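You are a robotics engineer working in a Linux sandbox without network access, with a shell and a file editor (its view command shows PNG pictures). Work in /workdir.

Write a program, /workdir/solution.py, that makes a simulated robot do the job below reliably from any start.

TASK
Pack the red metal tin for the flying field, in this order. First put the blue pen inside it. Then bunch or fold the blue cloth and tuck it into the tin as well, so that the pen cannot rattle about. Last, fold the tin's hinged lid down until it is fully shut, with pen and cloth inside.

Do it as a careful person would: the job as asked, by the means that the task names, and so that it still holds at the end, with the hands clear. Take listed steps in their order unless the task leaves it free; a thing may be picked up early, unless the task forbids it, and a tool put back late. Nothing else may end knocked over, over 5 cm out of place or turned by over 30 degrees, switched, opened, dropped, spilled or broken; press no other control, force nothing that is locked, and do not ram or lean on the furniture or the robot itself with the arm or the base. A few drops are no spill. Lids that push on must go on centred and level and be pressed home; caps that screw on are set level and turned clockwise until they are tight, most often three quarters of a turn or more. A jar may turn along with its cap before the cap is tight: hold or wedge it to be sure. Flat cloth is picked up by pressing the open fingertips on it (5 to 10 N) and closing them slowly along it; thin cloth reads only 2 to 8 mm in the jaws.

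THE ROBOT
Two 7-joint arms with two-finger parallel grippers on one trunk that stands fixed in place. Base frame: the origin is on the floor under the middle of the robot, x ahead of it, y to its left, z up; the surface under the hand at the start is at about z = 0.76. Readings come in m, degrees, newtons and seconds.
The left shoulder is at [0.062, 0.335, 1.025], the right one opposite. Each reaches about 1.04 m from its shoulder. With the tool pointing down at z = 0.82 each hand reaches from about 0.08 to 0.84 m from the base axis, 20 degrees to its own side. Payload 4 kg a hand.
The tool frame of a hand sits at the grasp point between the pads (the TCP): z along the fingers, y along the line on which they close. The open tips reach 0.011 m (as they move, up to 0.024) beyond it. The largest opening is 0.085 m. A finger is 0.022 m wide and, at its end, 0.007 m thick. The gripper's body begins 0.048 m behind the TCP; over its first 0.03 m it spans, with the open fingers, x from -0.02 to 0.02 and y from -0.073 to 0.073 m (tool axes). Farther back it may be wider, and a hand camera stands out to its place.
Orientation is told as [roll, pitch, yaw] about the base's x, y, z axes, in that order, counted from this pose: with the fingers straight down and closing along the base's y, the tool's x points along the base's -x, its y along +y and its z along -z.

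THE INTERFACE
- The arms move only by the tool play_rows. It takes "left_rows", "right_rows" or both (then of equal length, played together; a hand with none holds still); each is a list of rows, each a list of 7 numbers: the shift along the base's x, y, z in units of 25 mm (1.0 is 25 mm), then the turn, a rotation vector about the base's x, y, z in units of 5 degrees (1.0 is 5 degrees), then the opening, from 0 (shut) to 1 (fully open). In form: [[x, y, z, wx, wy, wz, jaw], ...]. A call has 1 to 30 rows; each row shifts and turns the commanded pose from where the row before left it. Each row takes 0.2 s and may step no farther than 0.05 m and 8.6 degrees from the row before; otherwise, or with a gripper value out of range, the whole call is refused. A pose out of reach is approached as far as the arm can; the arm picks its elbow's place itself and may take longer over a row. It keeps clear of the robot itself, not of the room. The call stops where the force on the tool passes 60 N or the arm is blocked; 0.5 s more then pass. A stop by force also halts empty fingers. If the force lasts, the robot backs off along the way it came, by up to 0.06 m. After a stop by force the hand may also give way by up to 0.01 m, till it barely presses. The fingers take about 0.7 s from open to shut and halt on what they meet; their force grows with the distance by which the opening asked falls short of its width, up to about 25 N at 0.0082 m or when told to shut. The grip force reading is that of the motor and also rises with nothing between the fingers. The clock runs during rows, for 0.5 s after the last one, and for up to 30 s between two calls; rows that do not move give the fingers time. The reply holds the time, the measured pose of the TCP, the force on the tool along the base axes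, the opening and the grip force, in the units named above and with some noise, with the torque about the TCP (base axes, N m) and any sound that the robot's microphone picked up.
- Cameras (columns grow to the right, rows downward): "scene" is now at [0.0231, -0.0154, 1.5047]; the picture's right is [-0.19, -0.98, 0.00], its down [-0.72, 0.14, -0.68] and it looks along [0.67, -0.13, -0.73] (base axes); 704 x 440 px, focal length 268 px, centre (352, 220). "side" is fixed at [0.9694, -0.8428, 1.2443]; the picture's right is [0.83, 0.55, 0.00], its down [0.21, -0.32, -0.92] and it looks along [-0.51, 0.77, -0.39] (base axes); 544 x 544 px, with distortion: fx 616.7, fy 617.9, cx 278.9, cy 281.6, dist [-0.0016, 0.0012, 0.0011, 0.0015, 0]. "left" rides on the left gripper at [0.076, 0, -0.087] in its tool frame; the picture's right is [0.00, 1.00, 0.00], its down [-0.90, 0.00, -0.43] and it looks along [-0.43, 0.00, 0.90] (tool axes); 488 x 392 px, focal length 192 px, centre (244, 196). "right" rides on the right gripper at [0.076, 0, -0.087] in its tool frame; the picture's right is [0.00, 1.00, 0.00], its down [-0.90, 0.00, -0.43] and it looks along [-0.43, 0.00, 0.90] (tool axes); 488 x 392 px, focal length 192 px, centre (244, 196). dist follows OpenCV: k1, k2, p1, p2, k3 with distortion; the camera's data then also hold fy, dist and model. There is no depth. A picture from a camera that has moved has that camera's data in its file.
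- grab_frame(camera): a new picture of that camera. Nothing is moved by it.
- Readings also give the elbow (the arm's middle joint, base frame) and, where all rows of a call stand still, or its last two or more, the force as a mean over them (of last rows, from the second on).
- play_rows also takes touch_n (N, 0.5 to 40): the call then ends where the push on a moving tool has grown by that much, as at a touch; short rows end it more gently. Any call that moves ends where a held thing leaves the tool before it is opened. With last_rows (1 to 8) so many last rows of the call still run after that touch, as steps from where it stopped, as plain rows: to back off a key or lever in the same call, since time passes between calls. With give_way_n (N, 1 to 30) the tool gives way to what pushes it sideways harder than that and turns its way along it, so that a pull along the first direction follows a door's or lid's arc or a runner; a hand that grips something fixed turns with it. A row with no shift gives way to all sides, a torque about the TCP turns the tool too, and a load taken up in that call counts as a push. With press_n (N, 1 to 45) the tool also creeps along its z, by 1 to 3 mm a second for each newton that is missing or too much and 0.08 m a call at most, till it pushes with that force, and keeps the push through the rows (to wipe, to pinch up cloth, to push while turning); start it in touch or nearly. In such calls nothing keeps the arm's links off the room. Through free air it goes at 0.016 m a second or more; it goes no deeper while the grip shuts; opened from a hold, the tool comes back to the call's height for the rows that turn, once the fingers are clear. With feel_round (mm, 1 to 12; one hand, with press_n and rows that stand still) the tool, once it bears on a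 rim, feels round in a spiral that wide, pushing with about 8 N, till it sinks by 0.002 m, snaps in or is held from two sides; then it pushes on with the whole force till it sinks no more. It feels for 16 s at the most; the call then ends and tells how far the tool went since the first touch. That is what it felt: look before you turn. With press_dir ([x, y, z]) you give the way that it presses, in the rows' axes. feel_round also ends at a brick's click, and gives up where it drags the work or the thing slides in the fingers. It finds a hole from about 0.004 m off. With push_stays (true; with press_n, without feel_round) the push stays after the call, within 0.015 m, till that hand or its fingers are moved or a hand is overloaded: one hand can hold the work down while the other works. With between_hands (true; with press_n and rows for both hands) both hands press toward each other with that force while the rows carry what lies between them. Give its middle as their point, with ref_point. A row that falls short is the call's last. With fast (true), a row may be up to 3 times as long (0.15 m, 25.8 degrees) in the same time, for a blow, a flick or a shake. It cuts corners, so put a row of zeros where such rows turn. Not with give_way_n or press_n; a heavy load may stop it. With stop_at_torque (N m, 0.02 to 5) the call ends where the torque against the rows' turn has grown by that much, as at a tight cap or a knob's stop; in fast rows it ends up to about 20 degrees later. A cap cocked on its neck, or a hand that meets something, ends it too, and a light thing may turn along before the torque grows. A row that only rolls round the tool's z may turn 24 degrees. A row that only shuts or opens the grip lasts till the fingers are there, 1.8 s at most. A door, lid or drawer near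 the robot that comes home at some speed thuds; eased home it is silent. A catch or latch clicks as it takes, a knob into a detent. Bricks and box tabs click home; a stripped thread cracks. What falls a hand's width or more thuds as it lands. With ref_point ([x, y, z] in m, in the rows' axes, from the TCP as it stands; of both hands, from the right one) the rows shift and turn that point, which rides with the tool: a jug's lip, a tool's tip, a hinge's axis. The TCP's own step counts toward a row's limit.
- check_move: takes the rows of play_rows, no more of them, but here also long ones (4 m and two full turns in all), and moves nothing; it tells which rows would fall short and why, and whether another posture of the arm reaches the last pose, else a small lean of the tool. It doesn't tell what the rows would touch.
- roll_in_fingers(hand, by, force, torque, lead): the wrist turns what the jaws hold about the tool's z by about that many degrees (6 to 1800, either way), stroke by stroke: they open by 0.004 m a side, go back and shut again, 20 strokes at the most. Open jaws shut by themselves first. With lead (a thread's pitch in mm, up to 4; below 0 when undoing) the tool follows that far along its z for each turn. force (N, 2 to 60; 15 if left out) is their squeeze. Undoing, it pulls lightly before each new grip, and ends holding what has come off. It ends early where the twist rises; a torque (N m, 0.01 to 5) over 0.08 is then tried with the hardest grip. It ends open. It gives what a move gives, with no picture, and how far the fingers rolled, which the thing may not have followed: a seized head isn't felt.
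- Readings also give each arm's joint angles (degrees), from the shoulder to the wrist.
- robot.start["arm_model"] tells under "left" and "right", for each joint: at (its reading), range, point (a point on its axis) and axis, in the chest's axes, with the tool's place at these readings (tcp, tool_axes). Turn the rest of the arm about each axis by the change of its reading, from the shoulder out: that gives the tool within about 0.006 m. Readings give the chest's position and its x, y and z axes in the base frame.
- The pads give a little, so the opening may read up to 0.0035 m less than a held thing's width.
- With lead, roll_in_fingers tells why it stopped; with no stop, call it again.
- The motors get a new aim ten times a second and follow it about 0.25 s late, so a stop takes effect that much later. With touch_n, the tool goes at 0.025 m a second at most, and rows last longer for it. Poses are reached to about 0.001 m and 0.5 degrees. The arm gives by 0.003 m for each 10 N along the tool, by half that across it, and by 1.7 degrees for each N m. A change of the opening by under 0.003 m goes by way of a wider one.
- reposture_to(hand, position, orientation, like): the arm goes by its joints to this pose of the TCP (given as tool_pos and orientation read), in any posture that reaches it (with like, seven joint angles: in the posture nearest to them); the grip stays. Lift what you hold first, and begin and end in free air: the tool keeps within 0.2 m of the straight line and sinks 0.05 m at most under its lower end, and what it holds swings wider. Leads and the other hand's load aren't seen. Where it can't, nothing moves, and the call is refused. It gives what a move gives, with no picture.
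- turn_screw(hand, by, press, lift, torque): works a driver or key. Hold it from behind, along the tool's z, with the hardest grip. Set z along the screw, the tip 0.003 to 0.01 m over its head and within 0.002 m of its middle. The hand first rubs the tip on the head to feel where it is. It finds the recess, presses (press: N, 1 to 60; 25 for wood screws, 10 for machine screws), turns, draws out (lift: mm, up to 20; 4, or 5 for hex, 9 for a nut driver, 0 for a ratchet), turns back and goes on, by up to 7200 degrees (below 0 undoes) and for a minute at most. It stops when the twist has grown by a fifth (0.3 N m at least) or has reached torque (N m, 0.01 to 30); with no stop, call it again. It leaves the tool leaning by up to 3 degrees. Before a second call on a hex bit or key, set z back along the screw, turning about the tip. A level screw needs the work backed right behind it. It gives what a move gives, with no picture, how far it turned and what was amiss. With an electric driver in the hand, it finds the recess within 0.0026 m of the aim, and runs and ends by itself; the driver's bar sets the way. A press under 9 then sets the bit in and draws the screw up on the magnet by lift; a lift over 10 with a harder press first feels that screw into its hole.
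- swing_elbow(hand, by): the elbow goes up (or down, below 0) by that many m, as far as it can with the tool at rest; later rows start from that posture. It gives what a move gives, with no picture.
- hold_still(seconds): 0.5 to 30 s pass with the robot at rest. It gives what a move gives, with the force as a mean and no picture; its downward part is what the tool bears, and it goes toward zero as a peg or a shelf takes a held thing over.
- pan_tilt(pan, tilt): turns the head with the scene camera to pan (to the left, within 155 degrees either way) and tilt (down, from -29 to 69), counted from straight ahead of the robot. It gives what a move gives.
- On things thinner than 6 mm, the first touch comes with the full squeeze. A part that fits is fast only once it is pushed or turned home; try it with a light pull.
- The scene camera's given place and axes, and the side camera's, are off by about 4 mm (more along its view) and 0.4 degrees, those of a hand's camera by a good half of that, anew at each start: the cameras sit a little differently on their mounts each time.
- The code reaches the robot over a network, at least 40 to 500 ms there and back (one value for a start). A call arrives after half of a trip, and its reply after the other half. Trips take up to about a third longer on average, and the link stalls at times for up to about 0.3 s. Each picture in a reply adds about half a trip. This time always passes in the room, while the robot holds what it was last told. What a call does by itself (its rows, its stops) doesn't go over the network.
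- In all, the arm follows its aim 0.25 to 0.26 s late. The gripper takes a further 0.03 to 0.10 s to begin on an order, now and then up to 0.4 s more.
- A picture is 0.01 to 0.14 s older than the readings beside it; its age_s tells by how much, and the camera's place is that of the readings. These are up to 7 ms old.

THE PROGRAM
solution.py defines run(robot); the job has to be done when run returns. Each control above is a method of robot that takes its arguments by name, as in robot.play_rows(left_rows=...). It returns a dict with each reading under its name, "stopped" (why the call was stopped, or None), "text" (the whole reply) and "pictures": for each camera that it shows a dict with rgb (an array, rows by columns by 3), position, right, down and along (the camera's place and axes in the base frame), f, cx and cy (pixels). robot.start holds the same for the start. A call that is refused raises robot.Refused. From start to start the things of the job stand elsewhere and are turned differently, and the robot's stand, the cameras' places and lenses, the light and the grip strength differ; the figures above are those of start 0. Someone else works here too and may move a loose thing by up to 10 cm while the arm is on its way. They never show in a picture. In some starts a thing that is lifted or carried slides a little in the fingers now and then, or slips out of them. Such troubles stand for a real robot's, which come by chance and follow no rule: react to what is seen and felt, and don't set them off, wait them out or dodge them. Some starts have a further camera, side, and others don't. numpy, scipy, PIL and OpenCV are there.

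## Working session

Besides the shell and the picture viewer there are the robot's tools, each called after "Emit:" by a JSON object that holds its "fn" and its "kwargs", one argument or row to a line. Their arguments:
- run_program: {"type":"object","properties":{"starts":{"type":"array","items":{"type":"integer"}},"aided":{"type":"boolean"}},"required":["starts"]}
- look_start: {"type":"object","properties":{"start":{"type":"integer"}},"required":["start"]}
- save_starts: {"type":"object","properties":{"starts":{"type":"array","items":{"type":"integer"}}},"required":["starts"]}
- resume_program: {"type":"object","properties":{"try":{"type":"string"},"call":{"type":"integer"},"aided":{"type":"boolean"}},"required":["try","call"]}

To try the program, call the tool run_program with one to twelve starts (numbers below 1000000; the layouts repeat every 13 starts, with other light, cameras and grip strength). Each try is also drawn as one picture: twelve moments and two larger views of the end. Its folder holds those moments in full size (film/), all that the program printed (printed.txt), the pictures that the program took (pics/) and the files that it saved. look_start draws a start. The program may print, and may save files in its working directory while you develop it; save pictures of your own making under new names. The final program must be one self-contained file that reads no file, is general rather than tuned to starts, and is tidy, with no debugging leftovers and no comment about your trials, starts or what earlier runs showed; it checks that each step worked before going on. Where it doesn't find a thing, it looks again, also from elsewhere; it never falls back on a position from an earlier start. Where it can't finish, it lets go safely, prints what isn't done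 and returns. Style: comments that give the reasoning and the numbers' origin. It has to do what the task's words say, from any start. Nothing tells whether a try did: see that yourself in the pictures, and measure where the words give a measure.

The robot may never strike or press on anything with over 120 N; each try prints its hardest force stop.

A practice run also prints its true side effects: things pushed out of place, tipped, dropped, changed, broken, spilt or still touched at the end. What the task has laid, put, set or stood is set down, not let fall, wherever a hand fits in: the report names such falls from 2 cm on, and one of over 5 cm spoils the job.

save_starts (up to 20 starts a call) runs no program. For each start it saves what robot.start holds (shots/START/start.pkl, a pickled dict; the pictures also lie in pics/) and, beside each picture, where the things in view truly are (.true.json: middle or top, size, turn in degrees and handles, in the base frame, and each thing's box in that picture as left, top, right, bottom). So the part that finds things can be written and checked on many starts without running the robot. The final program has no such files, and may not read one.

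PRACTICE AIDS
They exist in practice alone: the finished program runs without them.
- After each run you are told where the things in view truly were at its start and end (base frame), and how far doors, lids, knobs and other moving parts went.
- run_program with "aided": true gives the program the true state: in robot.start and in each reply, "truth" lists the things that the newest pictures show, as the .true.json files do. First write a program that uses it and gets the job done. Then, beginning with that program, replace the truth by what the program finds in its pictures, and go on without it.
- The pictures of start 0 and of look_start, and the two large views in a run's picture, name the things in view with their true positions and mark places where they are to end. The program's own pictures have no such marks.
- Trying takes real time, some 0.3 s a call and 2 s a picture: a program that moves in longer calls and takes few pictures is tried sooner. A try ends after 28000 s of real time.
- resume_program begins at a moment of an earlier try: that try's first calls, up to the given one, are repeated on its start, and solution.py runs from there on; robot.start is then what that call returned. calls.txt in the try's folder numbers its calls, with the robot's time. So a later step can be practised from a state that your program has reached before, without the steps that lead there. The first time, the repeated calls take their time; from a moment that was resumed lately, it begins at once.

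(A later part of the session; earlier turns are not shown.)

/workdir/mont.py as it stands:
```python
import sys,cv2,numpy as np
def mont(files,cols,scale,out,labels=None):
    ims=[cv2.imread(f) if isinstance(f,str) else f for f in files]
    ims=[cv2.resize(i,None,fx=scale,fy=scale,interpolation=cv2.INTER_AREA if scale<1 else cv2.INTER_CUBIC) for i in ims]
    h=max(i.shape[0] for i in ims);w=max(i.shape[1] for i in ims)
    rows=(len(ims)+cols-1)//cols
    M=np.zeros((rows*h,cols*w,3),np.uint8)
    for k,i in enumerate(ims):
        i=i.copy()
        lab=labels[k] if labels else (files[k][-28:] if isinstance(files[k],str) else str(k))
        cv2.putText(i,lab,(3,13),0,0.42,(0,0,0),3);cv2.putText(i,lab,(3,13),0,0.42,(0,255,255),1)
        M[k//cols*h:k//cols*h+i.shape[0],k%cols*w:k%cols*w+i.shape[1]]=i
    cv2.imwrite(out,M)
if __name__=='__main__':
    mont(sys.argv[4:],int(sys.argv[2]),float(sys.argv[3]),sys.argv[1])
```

View /workdir/v/a.png

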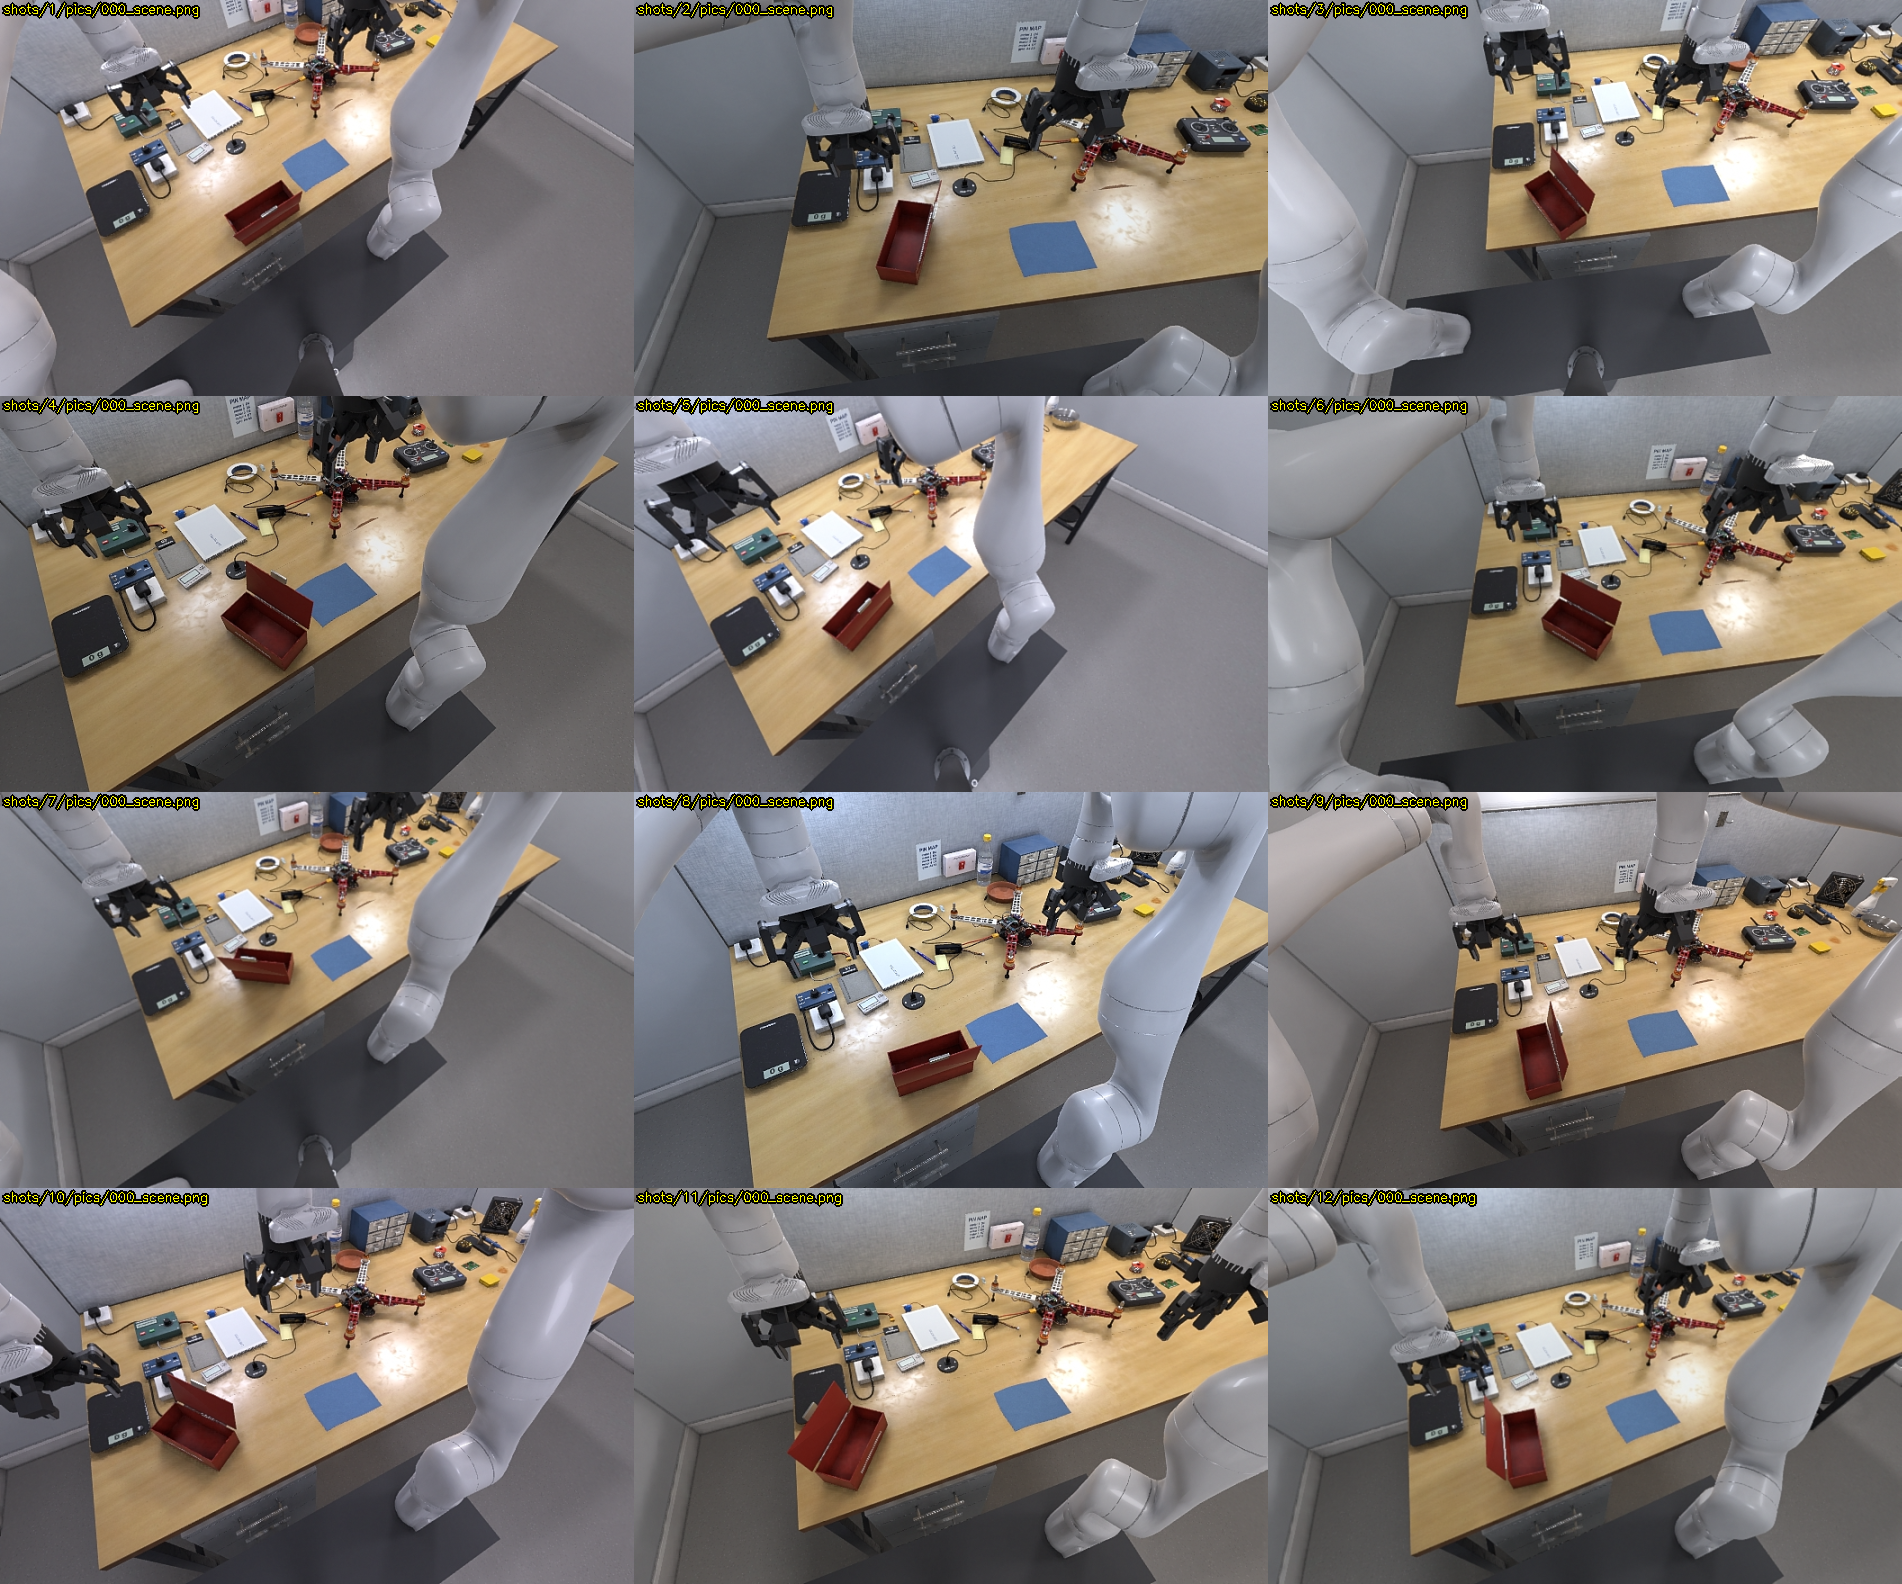

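View /workdir/v/b.png

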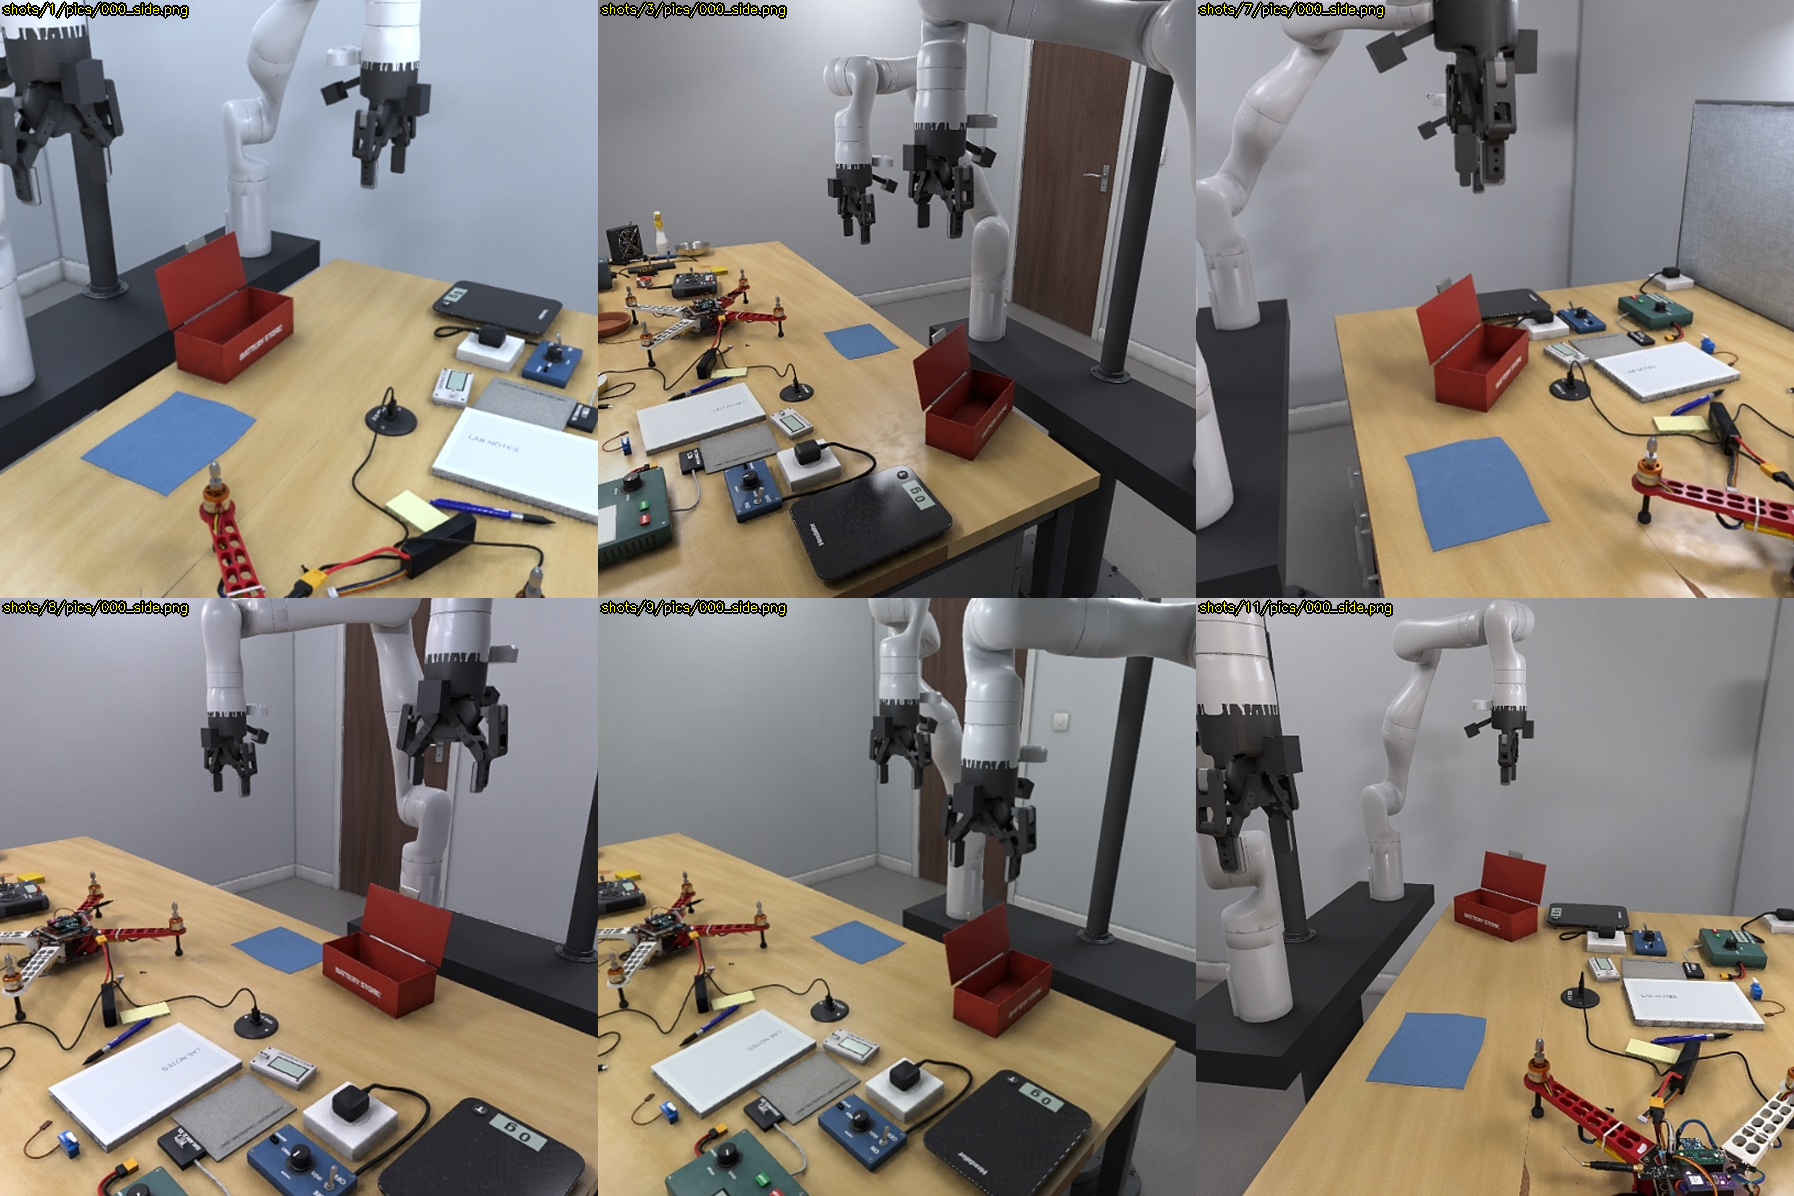

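```bash
cd /workdir; mkdir -p dev; cat > dev/base0.py <<'E'
import math, pickle, time
import numpy as np, cv2
from scipy.spatial.transform import Rotation as Rot
R0=np.diag([-1.,1.,-1.])
def rpy(r,p,y): return Rot.from_euler('xyz',[r,p,y],degrees=True).as_matrix()@R0
def rot(axis,deg):
    a=np.array(axis,float); return Rot.from_rotvec(a/np.linalg.norm(a)*math.radians(deg)).as_matrix()
class B:
    def __init__(s,robot):
        s.r=robot; s.st=dict(robot.start); s.jaw={h:min(1,s.st[h+'_finger_gap']/0.085) for h in('left','right')}; s.n=0
    def up(s,rep,show=True):
        s.st.update({k:v for k,v in rep.items() if k!='pictures'}); s.last=rep
        return rep
    def pose(s,h): return np.array(s.st[h+'_tool_pos']),rpy(*s.st[h+'_orientation'])
    def rows(s,h,p,R,jaw=None,step=0.04,turn=8,frm=None):
        p0,Ra=frm or s.pose(h)
        if p is None:p=p0
        if R is None:R=Ra
        if jaw is not None: s.jaw[h]=jaw
        d=np.array(p)-p0; w=Rot.from_matrix(R@Ra.T).as_rotvec(degrees=True)
        n=max(1,math.ceil(np.linalg.norm(d)/step),math.ceil(np.linalg.norm(w)/turn))
        return [[*map(float,d/n/0.025),*map(float,w/n/5),float(s.jaw[h])]]*n
    def play(s,h,rows,**k):
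        for i in range(0,len(rows),30):
            rep=s.up(s.r.play_rows(**{h+'_rows':rows[i:i+30]},**k))
            if rep['stopped']: break
        s.show(h)
        return rep
    def show(s,h):
        t=s.st
        print('t',t['time'],h,t[h+'_tool_pos'],t[h+'_orientation'],'F',t[h+'_wrist_force'],'gap',t[h+'_finger_gap'],t[h+'_finger_force'],t[h+'_joint angles'],'stop',t['stopped'],list(s.last.get('pictures',{})))
    def go(s,h,p=None,R=None,jaw=None,step=0.04,turn=8,**k):
        return s.play(h,s.rows(h,p,R,jaw,step,turn),**k)
    def pic(s,c):
        rep=s.r.grab_frame(camera=c); s.up(rep)
        s.n+=1
        pickle.dump({k:v for k,v in rep.items()},open(f'p{s.n:02d}_{c}.pkl','wb'))
        print('pic',s.n,c)
        return rep['pictures'][c]
    def truth(s,name):
        return next(t for t in s.st['truth']['things'] if t['name']==name) if isinstance(s.st['truth'],dict) else next(t for t in s.st['truth'] if t['name']==name)
E
cat > dev/e1.py <<'E'
def run(robot):
    b=B(robot)
    print(robot.start.keys()); print(robot.start.get('truth'))
    rep=b.go('left',[0.35,0.30,1.15])
    print(rep['text']); print(rep.keys())
    rep=b.go('right',[0.36,-0.12,1.03],rpy(0,0,-9))
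    b.pic('right'); print(b.last['text'])
    b.go('right',[0.36,-0.062,1.0],rpy(0,20,-9))
    b.pic('right')
    b.go('right',[0.36,-0.12,0.98],rpy(0,0,-99))
    b.pic('right')
    b.go('right',[0.40,-0.32,0.95],rpy(0,0,0))
    b.pic('right')
    b.go('right',[0.60,-0.25,1.0],rpy(0,0,0))
    for tilt in (0,5,10,15):
        r=b.rows('right',[0.808,-0.251,0.78],rot([0,0,1],17)@rpy(0,-tilt,0))
        c=robot.check_move(right_rows=r); print(tilt,c)
    r=b.rows('right',None,rpy(0,0,-100))+b.rows('right',[0.808,-0.251,0.78],rot([0,0,1],17)@rot([0,1,0],-12)@rpy(0,0,180),frm=(b.pose('right')[0],rpy(0,0,-100)))
    c=robot.check_move(right_rows=r[:30]); print(len(r),c)
    b.go('right',[0.77,-0.262,0.88],rot([0,0,1],17)@rpy(0,-15,0))
    b.pic('right')
    b.go('right',[0.80,-0.253,0.82],rot([0,0,1],17)@rpy(0,-15,0),jaw=0.35)
    b.pic('right');b.pic('side')
    b.go('right',[0.6,-0.30,1.0],rpy(0,0,0))
    # gripper profile
    b.go('left',[0.45,0.0,1.05],rot([1,0,0],-60)@rpy(0,0,90))
    for yaw in (0,-90):
        b.go('right',[0.45,-0.28,1.0],rpy(0,0,yaw))
        for j in (1,0.3,0.1,0):
            b.go('right',jaw=j); b.go('right',jaw=j); b.pic('left')
            if j in(0.1,): b.pic('side');b.pic('right')
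E
cat dev/base0.py dev/e1.py > solution.py
```

```text
(no output)
```

Emit:
{"fn": "run_program", "kwargs": {
  "starts": [0],
  "aided": true
}}

```text
start 0: the program ran to its end; ended at 49 s after 52 calls; force stops 0; side effects: none; picture: runs/002_start0/film.png
truly, at the start (base frame, m): blue pen middle [0.808, -0.251, 0.765], turned -163.0 degrees; battery tin middle [0.369, -0.062, 0.793], turned -9.0 degrees; lint-free cloth middle [0.402, -0.327, 0.761]; battery tin lid middle [0.379, -0.001, 0.878], turned to 102.0 degrees (shut 0.0, open 102.0); third propeller nut middle [0.578, -0.455, 0.869], turned -90.0 degrees; third motor middle [0.578, -0.455, 0.834], turned to 0.0 degrees (shut 0.0, open 360.0)
truly, at the end (base frame, m): blue pen middle [0.808, -0.251, 0.765], turned -163.0 degrees; battery tin middle [0.369, -0.062, 0.793], turned -9.0 degrees; lint-free cloth middle [0.402, -0.327, 0.761]; battery tin lid middle [0.379, -0.001, 0.878], turned to 102.0 degrees (shut 0.0, open 102.0); third propeller nut middle [0.578, -0.455, 0.869], turned -90.0 degrees; third motor middle [0.578, -0.455, 0.834], turned to 0.0 degrees (shut 0.0, open 360.0); usb supply plug middle [0.63, -0.14, 0.783], turned -90.0 degrees; cell checker middle [0.675, -0.025, 0.77], turned -78.0 degrees; servo tester mains plug middle [0.685, 0.11, 0.785], turned -90.0 degrees; bench scale tare button middle [0.566, 0.216, 0.779], slid to -0.0 (shut 0.0, open 0.002); servo tester mains cord middle [0.644, 0.149, 0.77]; yellow note pad middle [0.741, -0.296, 0.763], turned 73.0 degrees; black battery lead middle [0.734, -0.431, 0.803]; red battery lead middle [0.74, -0.43, 0.809]; yellow battery power plug middle [0.717, -0.491, 0.825], turned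 -6.0 degrees; white battery balance plug middle [0.711, -0.447, 0.763], turned -38.0 degrees
truly, parts that move: battery tin lid turns from 0 (shut) to 102 (open) degrees: 102 at the start, 102 to 102 on the way, 102 at the end; third motor turns from 0 (shut) to 360 (open) degrees: 0 at the start, 0 to 0 on the way, 0 at the end; bench scale tare button slides from 0 (shut) to 2 (open) mm: -0 at the start, -0 to -0 on the way, -0 at the end; notebook cover turns from 0 (shut) to 180 (open) degrees: -0 at the start, -0 to -0 on the way, -0 at the end; second motor turns from 0 (shut) to 360 (open) degrees: 0 at the start, 0 to 0 on the way, 0 at the end
F [0.2, -0.4, -0.1] gap 0.0854 0.1 [132.8, -43.0, 87.3, 99.9, 42.9, 84.7, 128.2] stop None []
pic 8 left
t 30.9 right [0.4501, -0.2801, 1.0027] [0.1, 0.2, -0.2] F [-0.7, -0.7, 0.1] gap 0.0252 0.0 [132.8, -43.0, 87.3, 99.9, 42.9, 84.7, 128.2] stop None []
t 31.7 right [0.4501, -0.2801, 1.0027] [0.1, 0.2, -0.2] F [0.5, -0.6, 0.0] gap 0.0252 0.0 [132.8, -43.0, 87.3, 99.9, 42.9, 84.7, 128.2] stop None []
pic 9 left
t 33.0 right [0.4501, -0.2801, 1.0027] [0.1, 0.2, -0.2] F [-0.4, 0.6, 0.3] gap 0.0084 0.1 [132.8, -43.0, 87.3, 99.9, 42.9, 84.7, 128.2] stop None []
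t 33.8 right [0.4501, -0.2801, 1.0027] [0.1, 0.2, -0.2] F [0.1, -0.2, 0.2] gap 0.0084 0.1 [132.8, -43.0, 87.3, 99.9, 42.9, 84.7, 128.2] stop None []
pic 10 left
pic 11 side
pic 12 right
t 35.3 right [0.4501, -0.2801, 1.0027] [0.1, 0.2, -0.2] F [-0.1, -0.4, -0.6] gap 0.0 20.3 [132.8, -43.0, 87.3, 99.9, 42.9, 84.7, 128.2] stop None []
t 36.1 right [0.4501, -0.28, 1.0027] [0.1, 0.2, -0.2] F [1.2, -0.4, 0.8] gap 0.0 20.0 [132.8, -43.0, 87.3, 99.9, 42.9, 84.7, 128.2] stop None []
pic 13 left
t 39.3 right [0.4487, -0.2804, 0.9994] [0.1, 0.0, -90.2] F [-0.4, 1.0, -0.2] gap 0.0 20.1 [136.4, -25.3, 111.7, 100.7, 24.8, 71.1, 58.7] stop None []
t 41.0 right [0.4488, -0.2803, 0.9994] [0.0, -0.1, -90.1] F [-0.5, -0.2, 0.3] gap 0.0847 0.1 [136.6, -25.3, 111.7, 100.6, 25.0, 71.2, 58.6] stop None []
t 41.8 right [0.4488, -0.2803, 0.9994] [0.0, -0.1, -90.1] F [-0.3, -0.3, -0.9] gap 0.0847 0.0 [136.6, -25.3, 111.7, 100.6, 25.0, 71.2, 58.6] stop None []
pic 14 left
t 43.4 right [0.4488, -0.2803, 0.9994] [0.0, -0.1, -90.1] F [-0.1, 0.1, 0.0] gap 0.0257 0.1 [136.6, -25.3, 111.7, 100.6, 25.0, 71.2, 58.6] stop None []
t 44.2 right [0.4488, -0.2803, 0.9994] [0.0, -0.1, -90.1] F [0.5, -0.2, 0.9] gap 0.0257 0.1 [136.6, -25.3, 111.7, 100.6, 25.0, 71.2, 58.6] stop None []
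pic 15 left
t 45.4 right [0.4488, -0.2803, 0.9994] [0.0, -0.1, -90.1] F [0.4, -0.6, 0.3] gap 0.0095 0.0 [136.6, -25.3, 111.7, 100.6, 25.0, 71.2, 58.6] stop None []
t 46.2 right [0.4488, -0.2803, 0.9994] [0.0, -0.1, -90.1] F [-0.4, -1.0, 0.0] gap 0.0095 0.1 [136.6, -25.3, 111.7, 100.6, 25.0, 71.2, 58.6] stop None []
pic 16 left
pic 17 side
pic 18 right
t 47.8 right [0.4488, -0.2803, 0.9994] [0.0, -0.1, -90.1] F [0.4, 1.0, 0.1] gap 0.0003 20.0 [136.6, -25.3, 111.7, 100.6, 25.0, 71.2, 58.6] stop None []
t 48.6 right [0.4488, -0.2803, 0.9994] [0.0, -0.1, -90.1] F [0.4, -0.9, 0.9] gap 0.0003 20.3 [136.6, -25.3, 111.7, 100.6, 25.0, 71.2, 58.6] stop None []
pic 19 left
```

```bash
cd /workdir; ls runs/002_start0 runs/002_start0/*/; head -c 9000 runs/002_start0/printed.txt; head -20 runs/002_start0/calls.txt
```

```text
runs/002_start0:
calls.txt
film
film.png
p01_right.pkl
p02_right.pkl
p03_right.pkl
p04_right.pkl
p05_right.pkl
p06_right.pkl
p07_side.pkl
p08_left.pkl
p09_left.pkl
p10_left.pkl
p11_side.pkl
p12_right.pkl
p13_left.pkl
p14_left.pkl
p15_left.pkl
p16_left.pkl
p17_side.pkl
p18_right.pkl
p19_left.pkl
pics
printed.txt
solution.py

runs/002_start0/film/:
00_0s.png
01_6s.png
02_12s.png
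03_12s.png
04_19s.png
05_26s.png
06_31s.png
07_36s.png
08_42s.png
09_42s.png
10_48s.png
11_49s.png

runs/002_start0/pics/:
000_left.json
000_left.png
000_right.json
000_right.png
000_scene.json
000_scene.png
000_side.json
000_side.png
003_right.json
003_right.png
006_right.json
006_right.png
008_right.json
008_right.png
011_right.json
011_right.png
019_right.json
019_right.png
022_right.json
022_right.png
023_side.json
023_side.png
030_left.json
030_left.png
034_left.json
034_left.png
037_left.json
037_left.png
038_side.json
038_side.png
039_right.json
039_right.png
043_left.json
043_left.png
048_left.json
048_left.png
051_left.json
051_left.png
054_left.json
054_left.png
055_side.json
055_side.png
056_right.json
056_right.png
060_left.json
060_left.png
dict_keys(['stopped', 'text', 'time', 'left_tool_pos', 'left_orientation', 'left_wrist_force', 'left_moment', 'left_finger_gap', 'left_finger_force', 'left_joint angles', 'left_elbow', 'right_tool_pos', 'right_orientation', 'right_wrist_force', 'right_moment', 'right_finger_gap', 'right_finger_force', 'right_joint angles', 'right_elbow', 'chest position', 'chest axes', 'head pan, tilt', 'truth', 'pictures', 'arm_model'])
[{'name': 'blue pen', 'centre': [0.808, -0.251, 0.765], 'size': [0.14, 0.01, 0.01], 'yaw': -163.0, 'tilt': 0, 'foot_top_z': [0.76, 0.77]}, {'name': 'battery tin', 'centre': [0.369, -0.062, 0.793], 'size': [0.196, 0.092, 0.066], 'yaw': -9.0, 'tilt': 0, 'foot_top_z': [0.76, 0.826]}, {'name': 'lint-free cloth', 'centre': [0.402, -0.327, 0.761], 'corners': [[0.472, -0.421, 0.761], [0.472, -0.235, 0.761], [0.329, -0.236, 0.761], [0.329, -0.422, 0.761]], 'top_z': 0.763}, {'name': 'battery tin lid', 'centre': [0.379, -0.001, 0.878], 'handles': [[0.381, 0.011, 0.93]], 'moves': 'turns', 'axis': [-0.99, 0.16, 0.0],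 'pivot': [0.377, -0.014, 0.826], 'now': 102.0, 'shut_open': [0.0, 102.0]}, {'name': 'third propeller nut', 'centre': [0.578, -0.455, 0.869], 'size': [0.012, 0.01, 0.017], 'yaw': -90.0, 'tilt': 0, 'foot_top_z': [0.86, 0.877]}, {'name': 'third motor', 'centre': [0.578, -0.455, 0.834], 'moves': 'turns', 'axis': [0.0, 0.0, 1.0], 'pivot': [0.578, -0.455, 0.816], 'now': 0.0, 'shut_open': [0.0, 360.0]}]
t 2.6 left [0.3509, 0.2993, 1.1506] [0.0, 0.0, 0.0] F [0.3, -0.5, 0.8] gap 0.0852 0.0 [1.2, -2.8, -4.2, 90.1, -0.2, 92.7, 174.6] stop None []
time: 2.6
left_tool_pos: [0.3509, 0.2993, 1.1506]
left_orientation: [0.0, 0.0, 0.0]
left_wrist_force: [0.3, -0.5, 0.8]
left_moment: [0.02, 0.0, 0.01]
left_finger_gap: 0.0852
left_finger_force: 0.0
left_joint angles: [1.2, -2.8, -4.2, 90.1, -0.2, 92.7, 174.6]
left_elbow: [0.0381, 0.3381, 1.4458]
right_tool_pos: [0.3637, -0.2816, 1.1653]
right_orientation: [0.0, 0.0, -0.1]
right_wrist_force: [-0.6, 0.2, -0.1]
right_moment: [0.01, -0.02, -0.03]
right_finger_gap: 0.0849
right_finger_force: 0.0
right_joint angles: [109.3, -22.1, 70.2, 86.9, 21.1, 100.2, 143.3]
right_elbow: [0.1172, -0.4721, 1.4138]
left joints allow a turn about the tool's z of: [0.0, -350.0]
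chest position: [0.0001, -0.0, 1.0249]
chest axes: [[1.0, 0.0, 0.0], [0.0, 1.0, 0.0], [0.0, 0.0, 1.0]]
head pan, tilt: [-11.0, 47.1]
dict_keys(['stopped', 'text', 'time', 'left_tool_pos', 'left_orientation', 'left_wrist_force', 'left_moment', 'left_finger_gap', 'left_finger_force', 'left_joint angles', 'left_elbow', 'right_tool_pos', 'right_orientation', 'right_wrist_force', 'right_moment', 'right_finger_gap', 'right_finger_force', 'right_joint angles', 'right_elbow', "left joints allow a turn about the tool's z of", 'chest position', 'chest axes', 'head pan, tilt', 'truth', 'pictures'])
t 4.4 right [0.3593, -0.1208, 1.0297] [-0.3, 0.1, -8.9] F [0.1, -0.9, 0.5] gap 0.0849 0.0 [156.5, -20.3, 105.6, 100.9, 20.3, 74.6, 115.5] stop None []
pic 1 right
taken
t 5.8 right [0.3604, -0.0597, 1.0014] [0.0, 20.2, -9.0] F [0.0, 1.5, -0.6] gap 0.0849 0.0 [172.5, -39.8, 113.5, 86.2, 17.7, 85.5, 112.2] stop None []
pic 2 right
t 9.0 right [0.3617, -0.1218, 0.9793] [0.5, -0.2, -99.3] F [0.1, 1.0, 0.5] gap 0.0849 0.0 [163.7, -20.0, 117.0, 107.5, 20.3, 64.5, 26.4] stop None []
pic 3 right
t 12.4 right [0.3978, -0.3202, 0.9502] [0.0, -0.2, 0.4] F [0.0, 0.2, -0.9] gap 0.0849 0.1 [121.6, -44.7, 83.3, 115.6, 46.1, 76.4, 125.9] stop None []
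pic 4 right
t 14.6 right [0.5982, -0.2485, 1.0005] [0.1, 0.3, -0.2] F [0.4, -0.3, -0.9] gap 0.0849 0.0 [155.0, -53.4, 100.9, 68.6, 52.0, 94.5, 138.3] stop None []
0 {'stopped': None, 'text': 'right hand would fall short: row 7, 8 (row 7: joint 1, 7 at its end (1 is at the shoulder); short by 0.015 m and 1.0 degrees; no clear posture reaches the last pose from here; it does with the tool turned by [4.0, -14.0, 0.0] degrees about the base axes)', 'right hand would fall short': 'row 7, 8 (row 7: joint 1, 7 at its end (1 is at the shoulder); short by 0.015 m and 1.0 degrees; no clear posture reaches the last pose from here; it does with the tool turned by [4.0, -14.0, 0.0] degrees about the base axes)', 'truth': [{'name': 'blue pen', 'centre': [0.808, -0.251, 0.765], 'size': [0.14, 0.01, 0.01], 'yaw': -163.0, 'tilt': 0, 'foot_top_z': [0.76, 0.77]}, {'name': 'battery tin', 'centre': [0.369, -0.062, 0.793], 'size': [0.196, 0.092, 0.066], 'yaw': -9.0, 'tilt': 0, 'foot_top_z': [0.76, 0.826]}, {'name': 'lint-free cloth', 'centre': [0.402, -0.327, 0.761], 'corners': [[0.472, -0.421, 0.761], [0.472, -0.235, 0.761], [0.329, -0.236, 0.761], [0.329, -0.422, 0.761]], 'top_z': 0.763}, {'name': 'battery tin lid', 'centre': [0.379, -0.001, 0.878], 'handles': [[0.381, 0.011, 0.93]], 'moves': 'turns', 'axis': [-0.99, 0.16, 0.0], 'pivot': [0.377, -0.014, 0.826], 'now': 102.0, 'shut_open': [0.0, 102.0]}, {'name': 'usb supply plug', 'centre': [0.63, -0.14, 0.783], 'size': [0.016, 0.008, 0.032], 'yaw': -90.0, 'tilt': 0, 'foot_top_z': [0.767, 0.799]}, {'name': 'third propeller nut', 'centre': [0.578, -0.455, 0.869], 'size': [0.012, 0.01, 0.017], 'yaw': -90.0, 'tilt': 0, 'foot_top_z': [0.86, 0.877]}, {'name': 'third motor', 'centre': [0.578, -0.455, 0.834], 'moves': 'turns', 'axis': [0.0, 0.0, 1.0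], 'pivot': [0.578, -0.455, 0.816], 'now': 0.0, 'shut_open': [0.0, 360.0]}, {'name': 'yellow note pad', 'centre': [0.741, -0.296, 0.763], 'size': [0.038, 0.076, 0.006], 'yaw': 73.0, 'tilt': 0, 'foot_top_z': [0.76, 0.766]}, {'name': 'red battery lead', 'centre': [0.74, -0.43, 0.809], 'corners': [[0.766, -0.387, 0.789], [0.766, -0.387, 0.789], [0.722, -0.482, 0.823], [0.722, -0.482, 0.823]], 'top_z': 0.823}, {'name': 'black battery lead', 'centre': [0.734, -0.431, 0.803], 'corners': [[0.758, -0.383, 0.782], [0.758, -0.383, 0.782], [0.715, -0.481, 0.823], [0.715, -0.481, 0.823]], 'top_z': 0.823}, {'name': 'black flight battery', 'centre': [0.781, -0.343, 0.777], 'size': [0.095, 0.02, 0.034], 'yaw': -113.0, 'tilt': 0, 'foot_top_z': [0.76, 0.794]}, {'name': 'black balance wire', 'centre': [0.736, -0.413, 0.765], 'corners': [[0.76, -0.384, 0.77], [0.76, -0.384, 0.77], [0.71, -0.442, 0.762], [0.71, -0.442, 0.762]], 'top_z': 0.77}, {'name': 'blue balance wire', 'centre': [0.738, -0.415, 0.765], 'corners': [[0.762, -0.385, 0.77], [0.762, -0.385, 0.77], [0.712, -0.443, 0.762], [0.712, -0.443, 0.762]], 'top_z': 0.77}, {'name': 'yellow battery power plug', 'centre': [0.717, -0.491, 0.825], 'size': [0.016, 0.008, 0.016], 'yaw': -6.0, 'tilt': 98, 'foot_top_z': [0.82, 0.83]}, {'name': 'yellow balance wire', 'centre': [0.74, -0.416, 0.765], 'corners': [[0.764, -0.386, 0.77], [0.764, -0.386, 0.77], [0.714, -0.445, 0.762], [0.714, -0.445, 0.762]], 'top_z': 0.77}, {'name': 'red balance wire', 'centre': [0.742, -0.417, 0.765], 'corners': [[0.766, -0.387, 0.77], [0.766, -0.387, 0.77], [0.716, -0.446, 0.762], [0.716, -0.446, 0.762]], 'top_z': 0.77}], 'pictures': {}}
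5 {'stopped': None, 'text': 'right hand would fall short: row 8 (row 8: joint 1, 7 at its end (1 is at the shoulder); short by 0.018 m and 1.0 degrees; another posture of the arm reaches the last pose)', 'right hand would fall short': 'row 8 (row 8: joint 1, 7 at its end (1 is at the shoulder); short by 0.018 m and 1.0 degrees; another posture of the arm reaches the last pose)', 'truth': [{'name': 'blue pen', 'centre': [0.808, -0.251, 0.765], 'size': [0.14, 0.01, 0.01], 'yaw': -163.0, 'tilt': 0, 'foot_top_z': [0.76, 0.77]}, {'name': 'battery tin', 'centre': [0.369, -0.062, 0.793], 'size': [0.196, 0.092, 0.066], 'yaw': -9.0, 'tilt': 0, 'foot_top_z': [0.76, 0.826]}, {'name': 'lint-free cloth', 'centre': [0.402, -0.327, 0.761], 'corners': [[0.472, -0.421, 0.761], [0.472, -0.235, 0.761], [0.329, -0.236, 0.761], [0.329, -0.422, 0.761]], 'top_z': 0.763}, {'name': 'battery tin lid', 'centre': [0.379, -0.001, 0.878], 'handles': [[0.381, 0.011, 0.93]], 'moves': 'turns', 'axis': [-0.99, 0.16, 0.0], 'pivot': [0.377, -0.014, 0.826], 'now': 102.0, 'shut_open': [0.0, 102.0]}, {'name': 'usb supply plug', 'centre': [0.63, -0.14, 0.783], 'size': [0.016, 0.008, 0.032], 'yaw': -90.0, 'tilt': 0, 'foot_top_z': [0.767, 0.799]}, {'name': 'third propeller nut', 'centre': [0.578, -0.455, 0.869], 'size': [0.012, 0.01, 0.017], 'yaw': -90.0, 'tilt': 0, 'foot_top_z': [0.86, 0.877]}, {'name': 'third motor', 'centre': [0.578, -0.455, 0.834], 'moves': 'turns', 'axis': [0.0, 0.0, 1.0], 'pivot': [0.578, -0.455, 0.816], 'now': 0.0, 'shut_open': [0.0, 360.0]}, {'name': 'yellow note pad', 'centre': [0.741, -0.296, 0.763], 'size': [0.038, 0.076, 0.006], 'yaw': 73.0, 'tilt': 0, 'foot_top_z': [0.76, 0.766]}, {'name': 'red battery lead', 'centre': [0.74, -0.43, 0.809], 'corners': [[0.766, -0.387, 0.789], [0.766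, -0.387, 0.789], [0.722, -0.482, 0.823], [0.722, -0.482, 0.823]], 'top_z': 0.823}, {'name': 'black battery lead', 'centre': [0.734, -0.431, 0.803], 'corners': [[0.758, -0.383, 0.782], [0.758, -0.383, 0.782], [0.715, -0.481, 0.823], [0.715, -01 2.6 s play_rows
2 4.4 s play_rows
3 4.6 s grab_frame
4 5.8 s play_rows
5 6.0 s grab_frame
6 9.0 s play_rows
7 9.1 s grab_frame
8 12.4 s play_rows
9 12.5 s grab_frame
10 14.6 s play_rows
11 14.7 s check_move
12 14.8 s check_move
13 14.9 s check_move
14 15.1 s check_move
15 15.2 s check_move
16 17.0 s play_rows
17 17.1 s grab_frame
18 18.8 s play_rows
19 18.9 s grab_frame
20 19.1 s grab_frame
```

View /workdir/runs/002_start0/film.png

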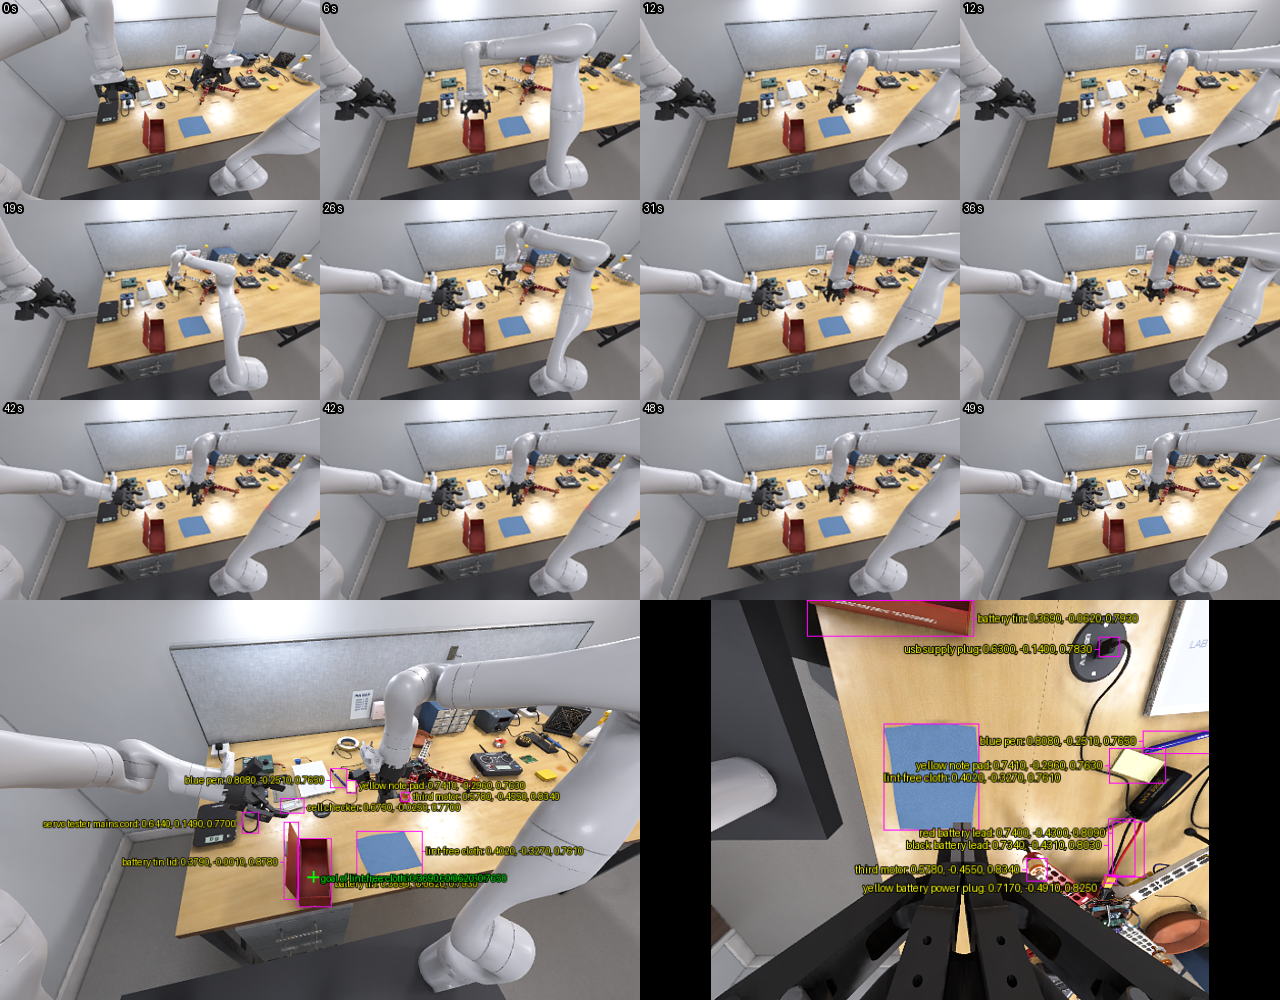

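```bash
cd /workdir; P=runs/002_start0/pics; python3 mont.py v/a.png 3 1.3 $P/{003,006,008,011,019,022}_right.png;  python3 mont.py v/b.png 3 1.3 $P/{030,034,037,048,051,054}_left.png; cut -c1-230 runs/002_start0/printed.txt | sed -n 34,56p
```

```text
pic 4 right
t 14.6 right [0.5982, -0.2485, 1.0005] [0.1, 0.3, -0.2] F [0.4, -0.3, -0.9] gap 0.0849 0.0 [155.0, -53.4, 100.9, 68.6, 52.0, 94.5, 138.3] stop None []
0 {'stopped': None, 'text': 'right hand would fall short: row 7, 8 (row 7: joint 1, 7 at its end (1 is at the shoulder); short by 0.015 m and 1.0 degrees; no clear posture reaches the last pose from here; it does with the tool tur
5 {'stopped': None, 'text': 'right hand would fall short: row 8 (row 8: joint 1, 7 at its end (1 is at the shoulder); short by 0.018 m and 1.0 degrees; another posture of the arm reaches the last pose)', 'right hand would fall sho
10 {'stopped': None, 'text': 'every row is in reach', 'every row is in reach': '', 'truth': [{'name': 'blue pen', 'centre': [0.808, -0.251, 0.765], 'size': [0.14, 0.01, 0.01], 'yaw': -163.0, 'tilt': 0, 'foot_top_z': [0.76, 0.77]},
15 {'stopped': None, 'text': 'every row is in reach', 'every row is in reach': '', 'truth': [{'name': 'blue pen', 'centre': [0.808, -0.251, 0.765], 'size': [0.14, 0.01, 0.01], 'yaw': -163.0, 'tilt': 0, 'foot_top_z': [0.76, 0.77]},
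22 {'stopped': None, 'text': 'every row is in reach', 'every row is in reach': '', 'truth': [{'name': 'blue pen', 'centre': [0.808, -0.251, 0.765], 'size': [0.14, 0.01, 0.01], 'yaw': -163.0, 'tilt': 0, 'foot_top_z': [0.76, 0.77]},
t 17.0 right [0.7726, -0.2599, 0.8785] [0.1, -14.9, 17.1] F [0.6, 0.2, 0.2] gap 0.0849 0.0 [159.3, -70.7, 103.3, 55.8, 70.8, 76.0, 163.7] stop None []
pic 5 right
t 18.8 right [0.8006, -0.2544, 0.8209] [0.0, -15.3, 17.0] F [-0.9, -0.3, -0.2] gap 0.0296 0.1 [162.5, -76.5, 105.3, 50.3, 73.7, 72.4, 165.8] stop None []
pic 6 right
pic 7 side
t 21.3 right [0.5993, -0.3017, 0.9974] [-0.4, -0.2, 0.2] F [1.2, -0.6, -0.7] gap 0.0296 0.2 [148.6, -53.6, 99.5, 70.7, 53.2, 94.1, 142.7] stop None []
t 25.5 left [0.4502, 0.0005, 1.0509] [-0.1, 60.2, 89.9] F [0.4, 0.4, -0.7] gap 0.0852 0.1 [4.7, 22.6, -5.3, 109.3, -70.5, 62.6, 124.6] stop None []
t 27.1 right [0.4502, -0.2801, 1.0027] [0.0, 0.1, -0.2] F [-0.3, -0.4, -0.4] gap 0.0296 0.1 [132.8, -42.9, 87.2, 100.0, 43.0, 84.6, 128.2] stop None []
t 28.5 right [0.4501, -0.2801, 1.0026] [0.1, 0.2, -0.2] F [-0.2, 0.1, 0.6] gap 0.0854 0.0 [132.8, -43.0, 87.3, 99.9, 42.9, 84.7, 128.2] stop None []
t 29.3 right [0.4501, -0.2801, 1.0027] [0.1, 0.2, -0.2] F [0.2, -0.4, -0.1] gap 0.0854 0.1 [132.8, -43.0, 87.3, 99.9, 42.9, 84.7, 128.2] stop None []
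pic 8 left
t 30.9 right [0.4501, -0.2801, 1.0027] [0.1, 0.2, -0.2] F [-0.7, -0.7, 0.1] gap 0.0252 0.0 [132.8, -43.0, 87.3, 99.9, 42.9, 84.7, 128.2] stop None []
t 31.7 right [0.4501, -0.2801, 1.0027] [0.1, 0.2, -0.2] F [0.5, -0.6, 0.0] gap 0.0252 0.0 [132.8, -43.0, 87.3, 99.9, 42.9, 84.7, 128.2] stop None []
pic 9 left
t 33.0 right [0.4501, -0.2801, 1.0027] [0.1, 0.2, -0.2] F [-0.4, 0.6, 0.3] gap 0.0084 0.1 [132.8, -43.0, 87.3, 99.9, 42.9, 84.7, 128.2] stop None []
t 33.8 right [0.4501, -0.2801, 1.0027] [0.1, 0.2, -0.2] F [0.1, -0.2, 0.2] gap 0.0084 0.1 [132.8, -43.0, 87.3, 99.9, 42.9, 84.7, 128.2] stop None []
```

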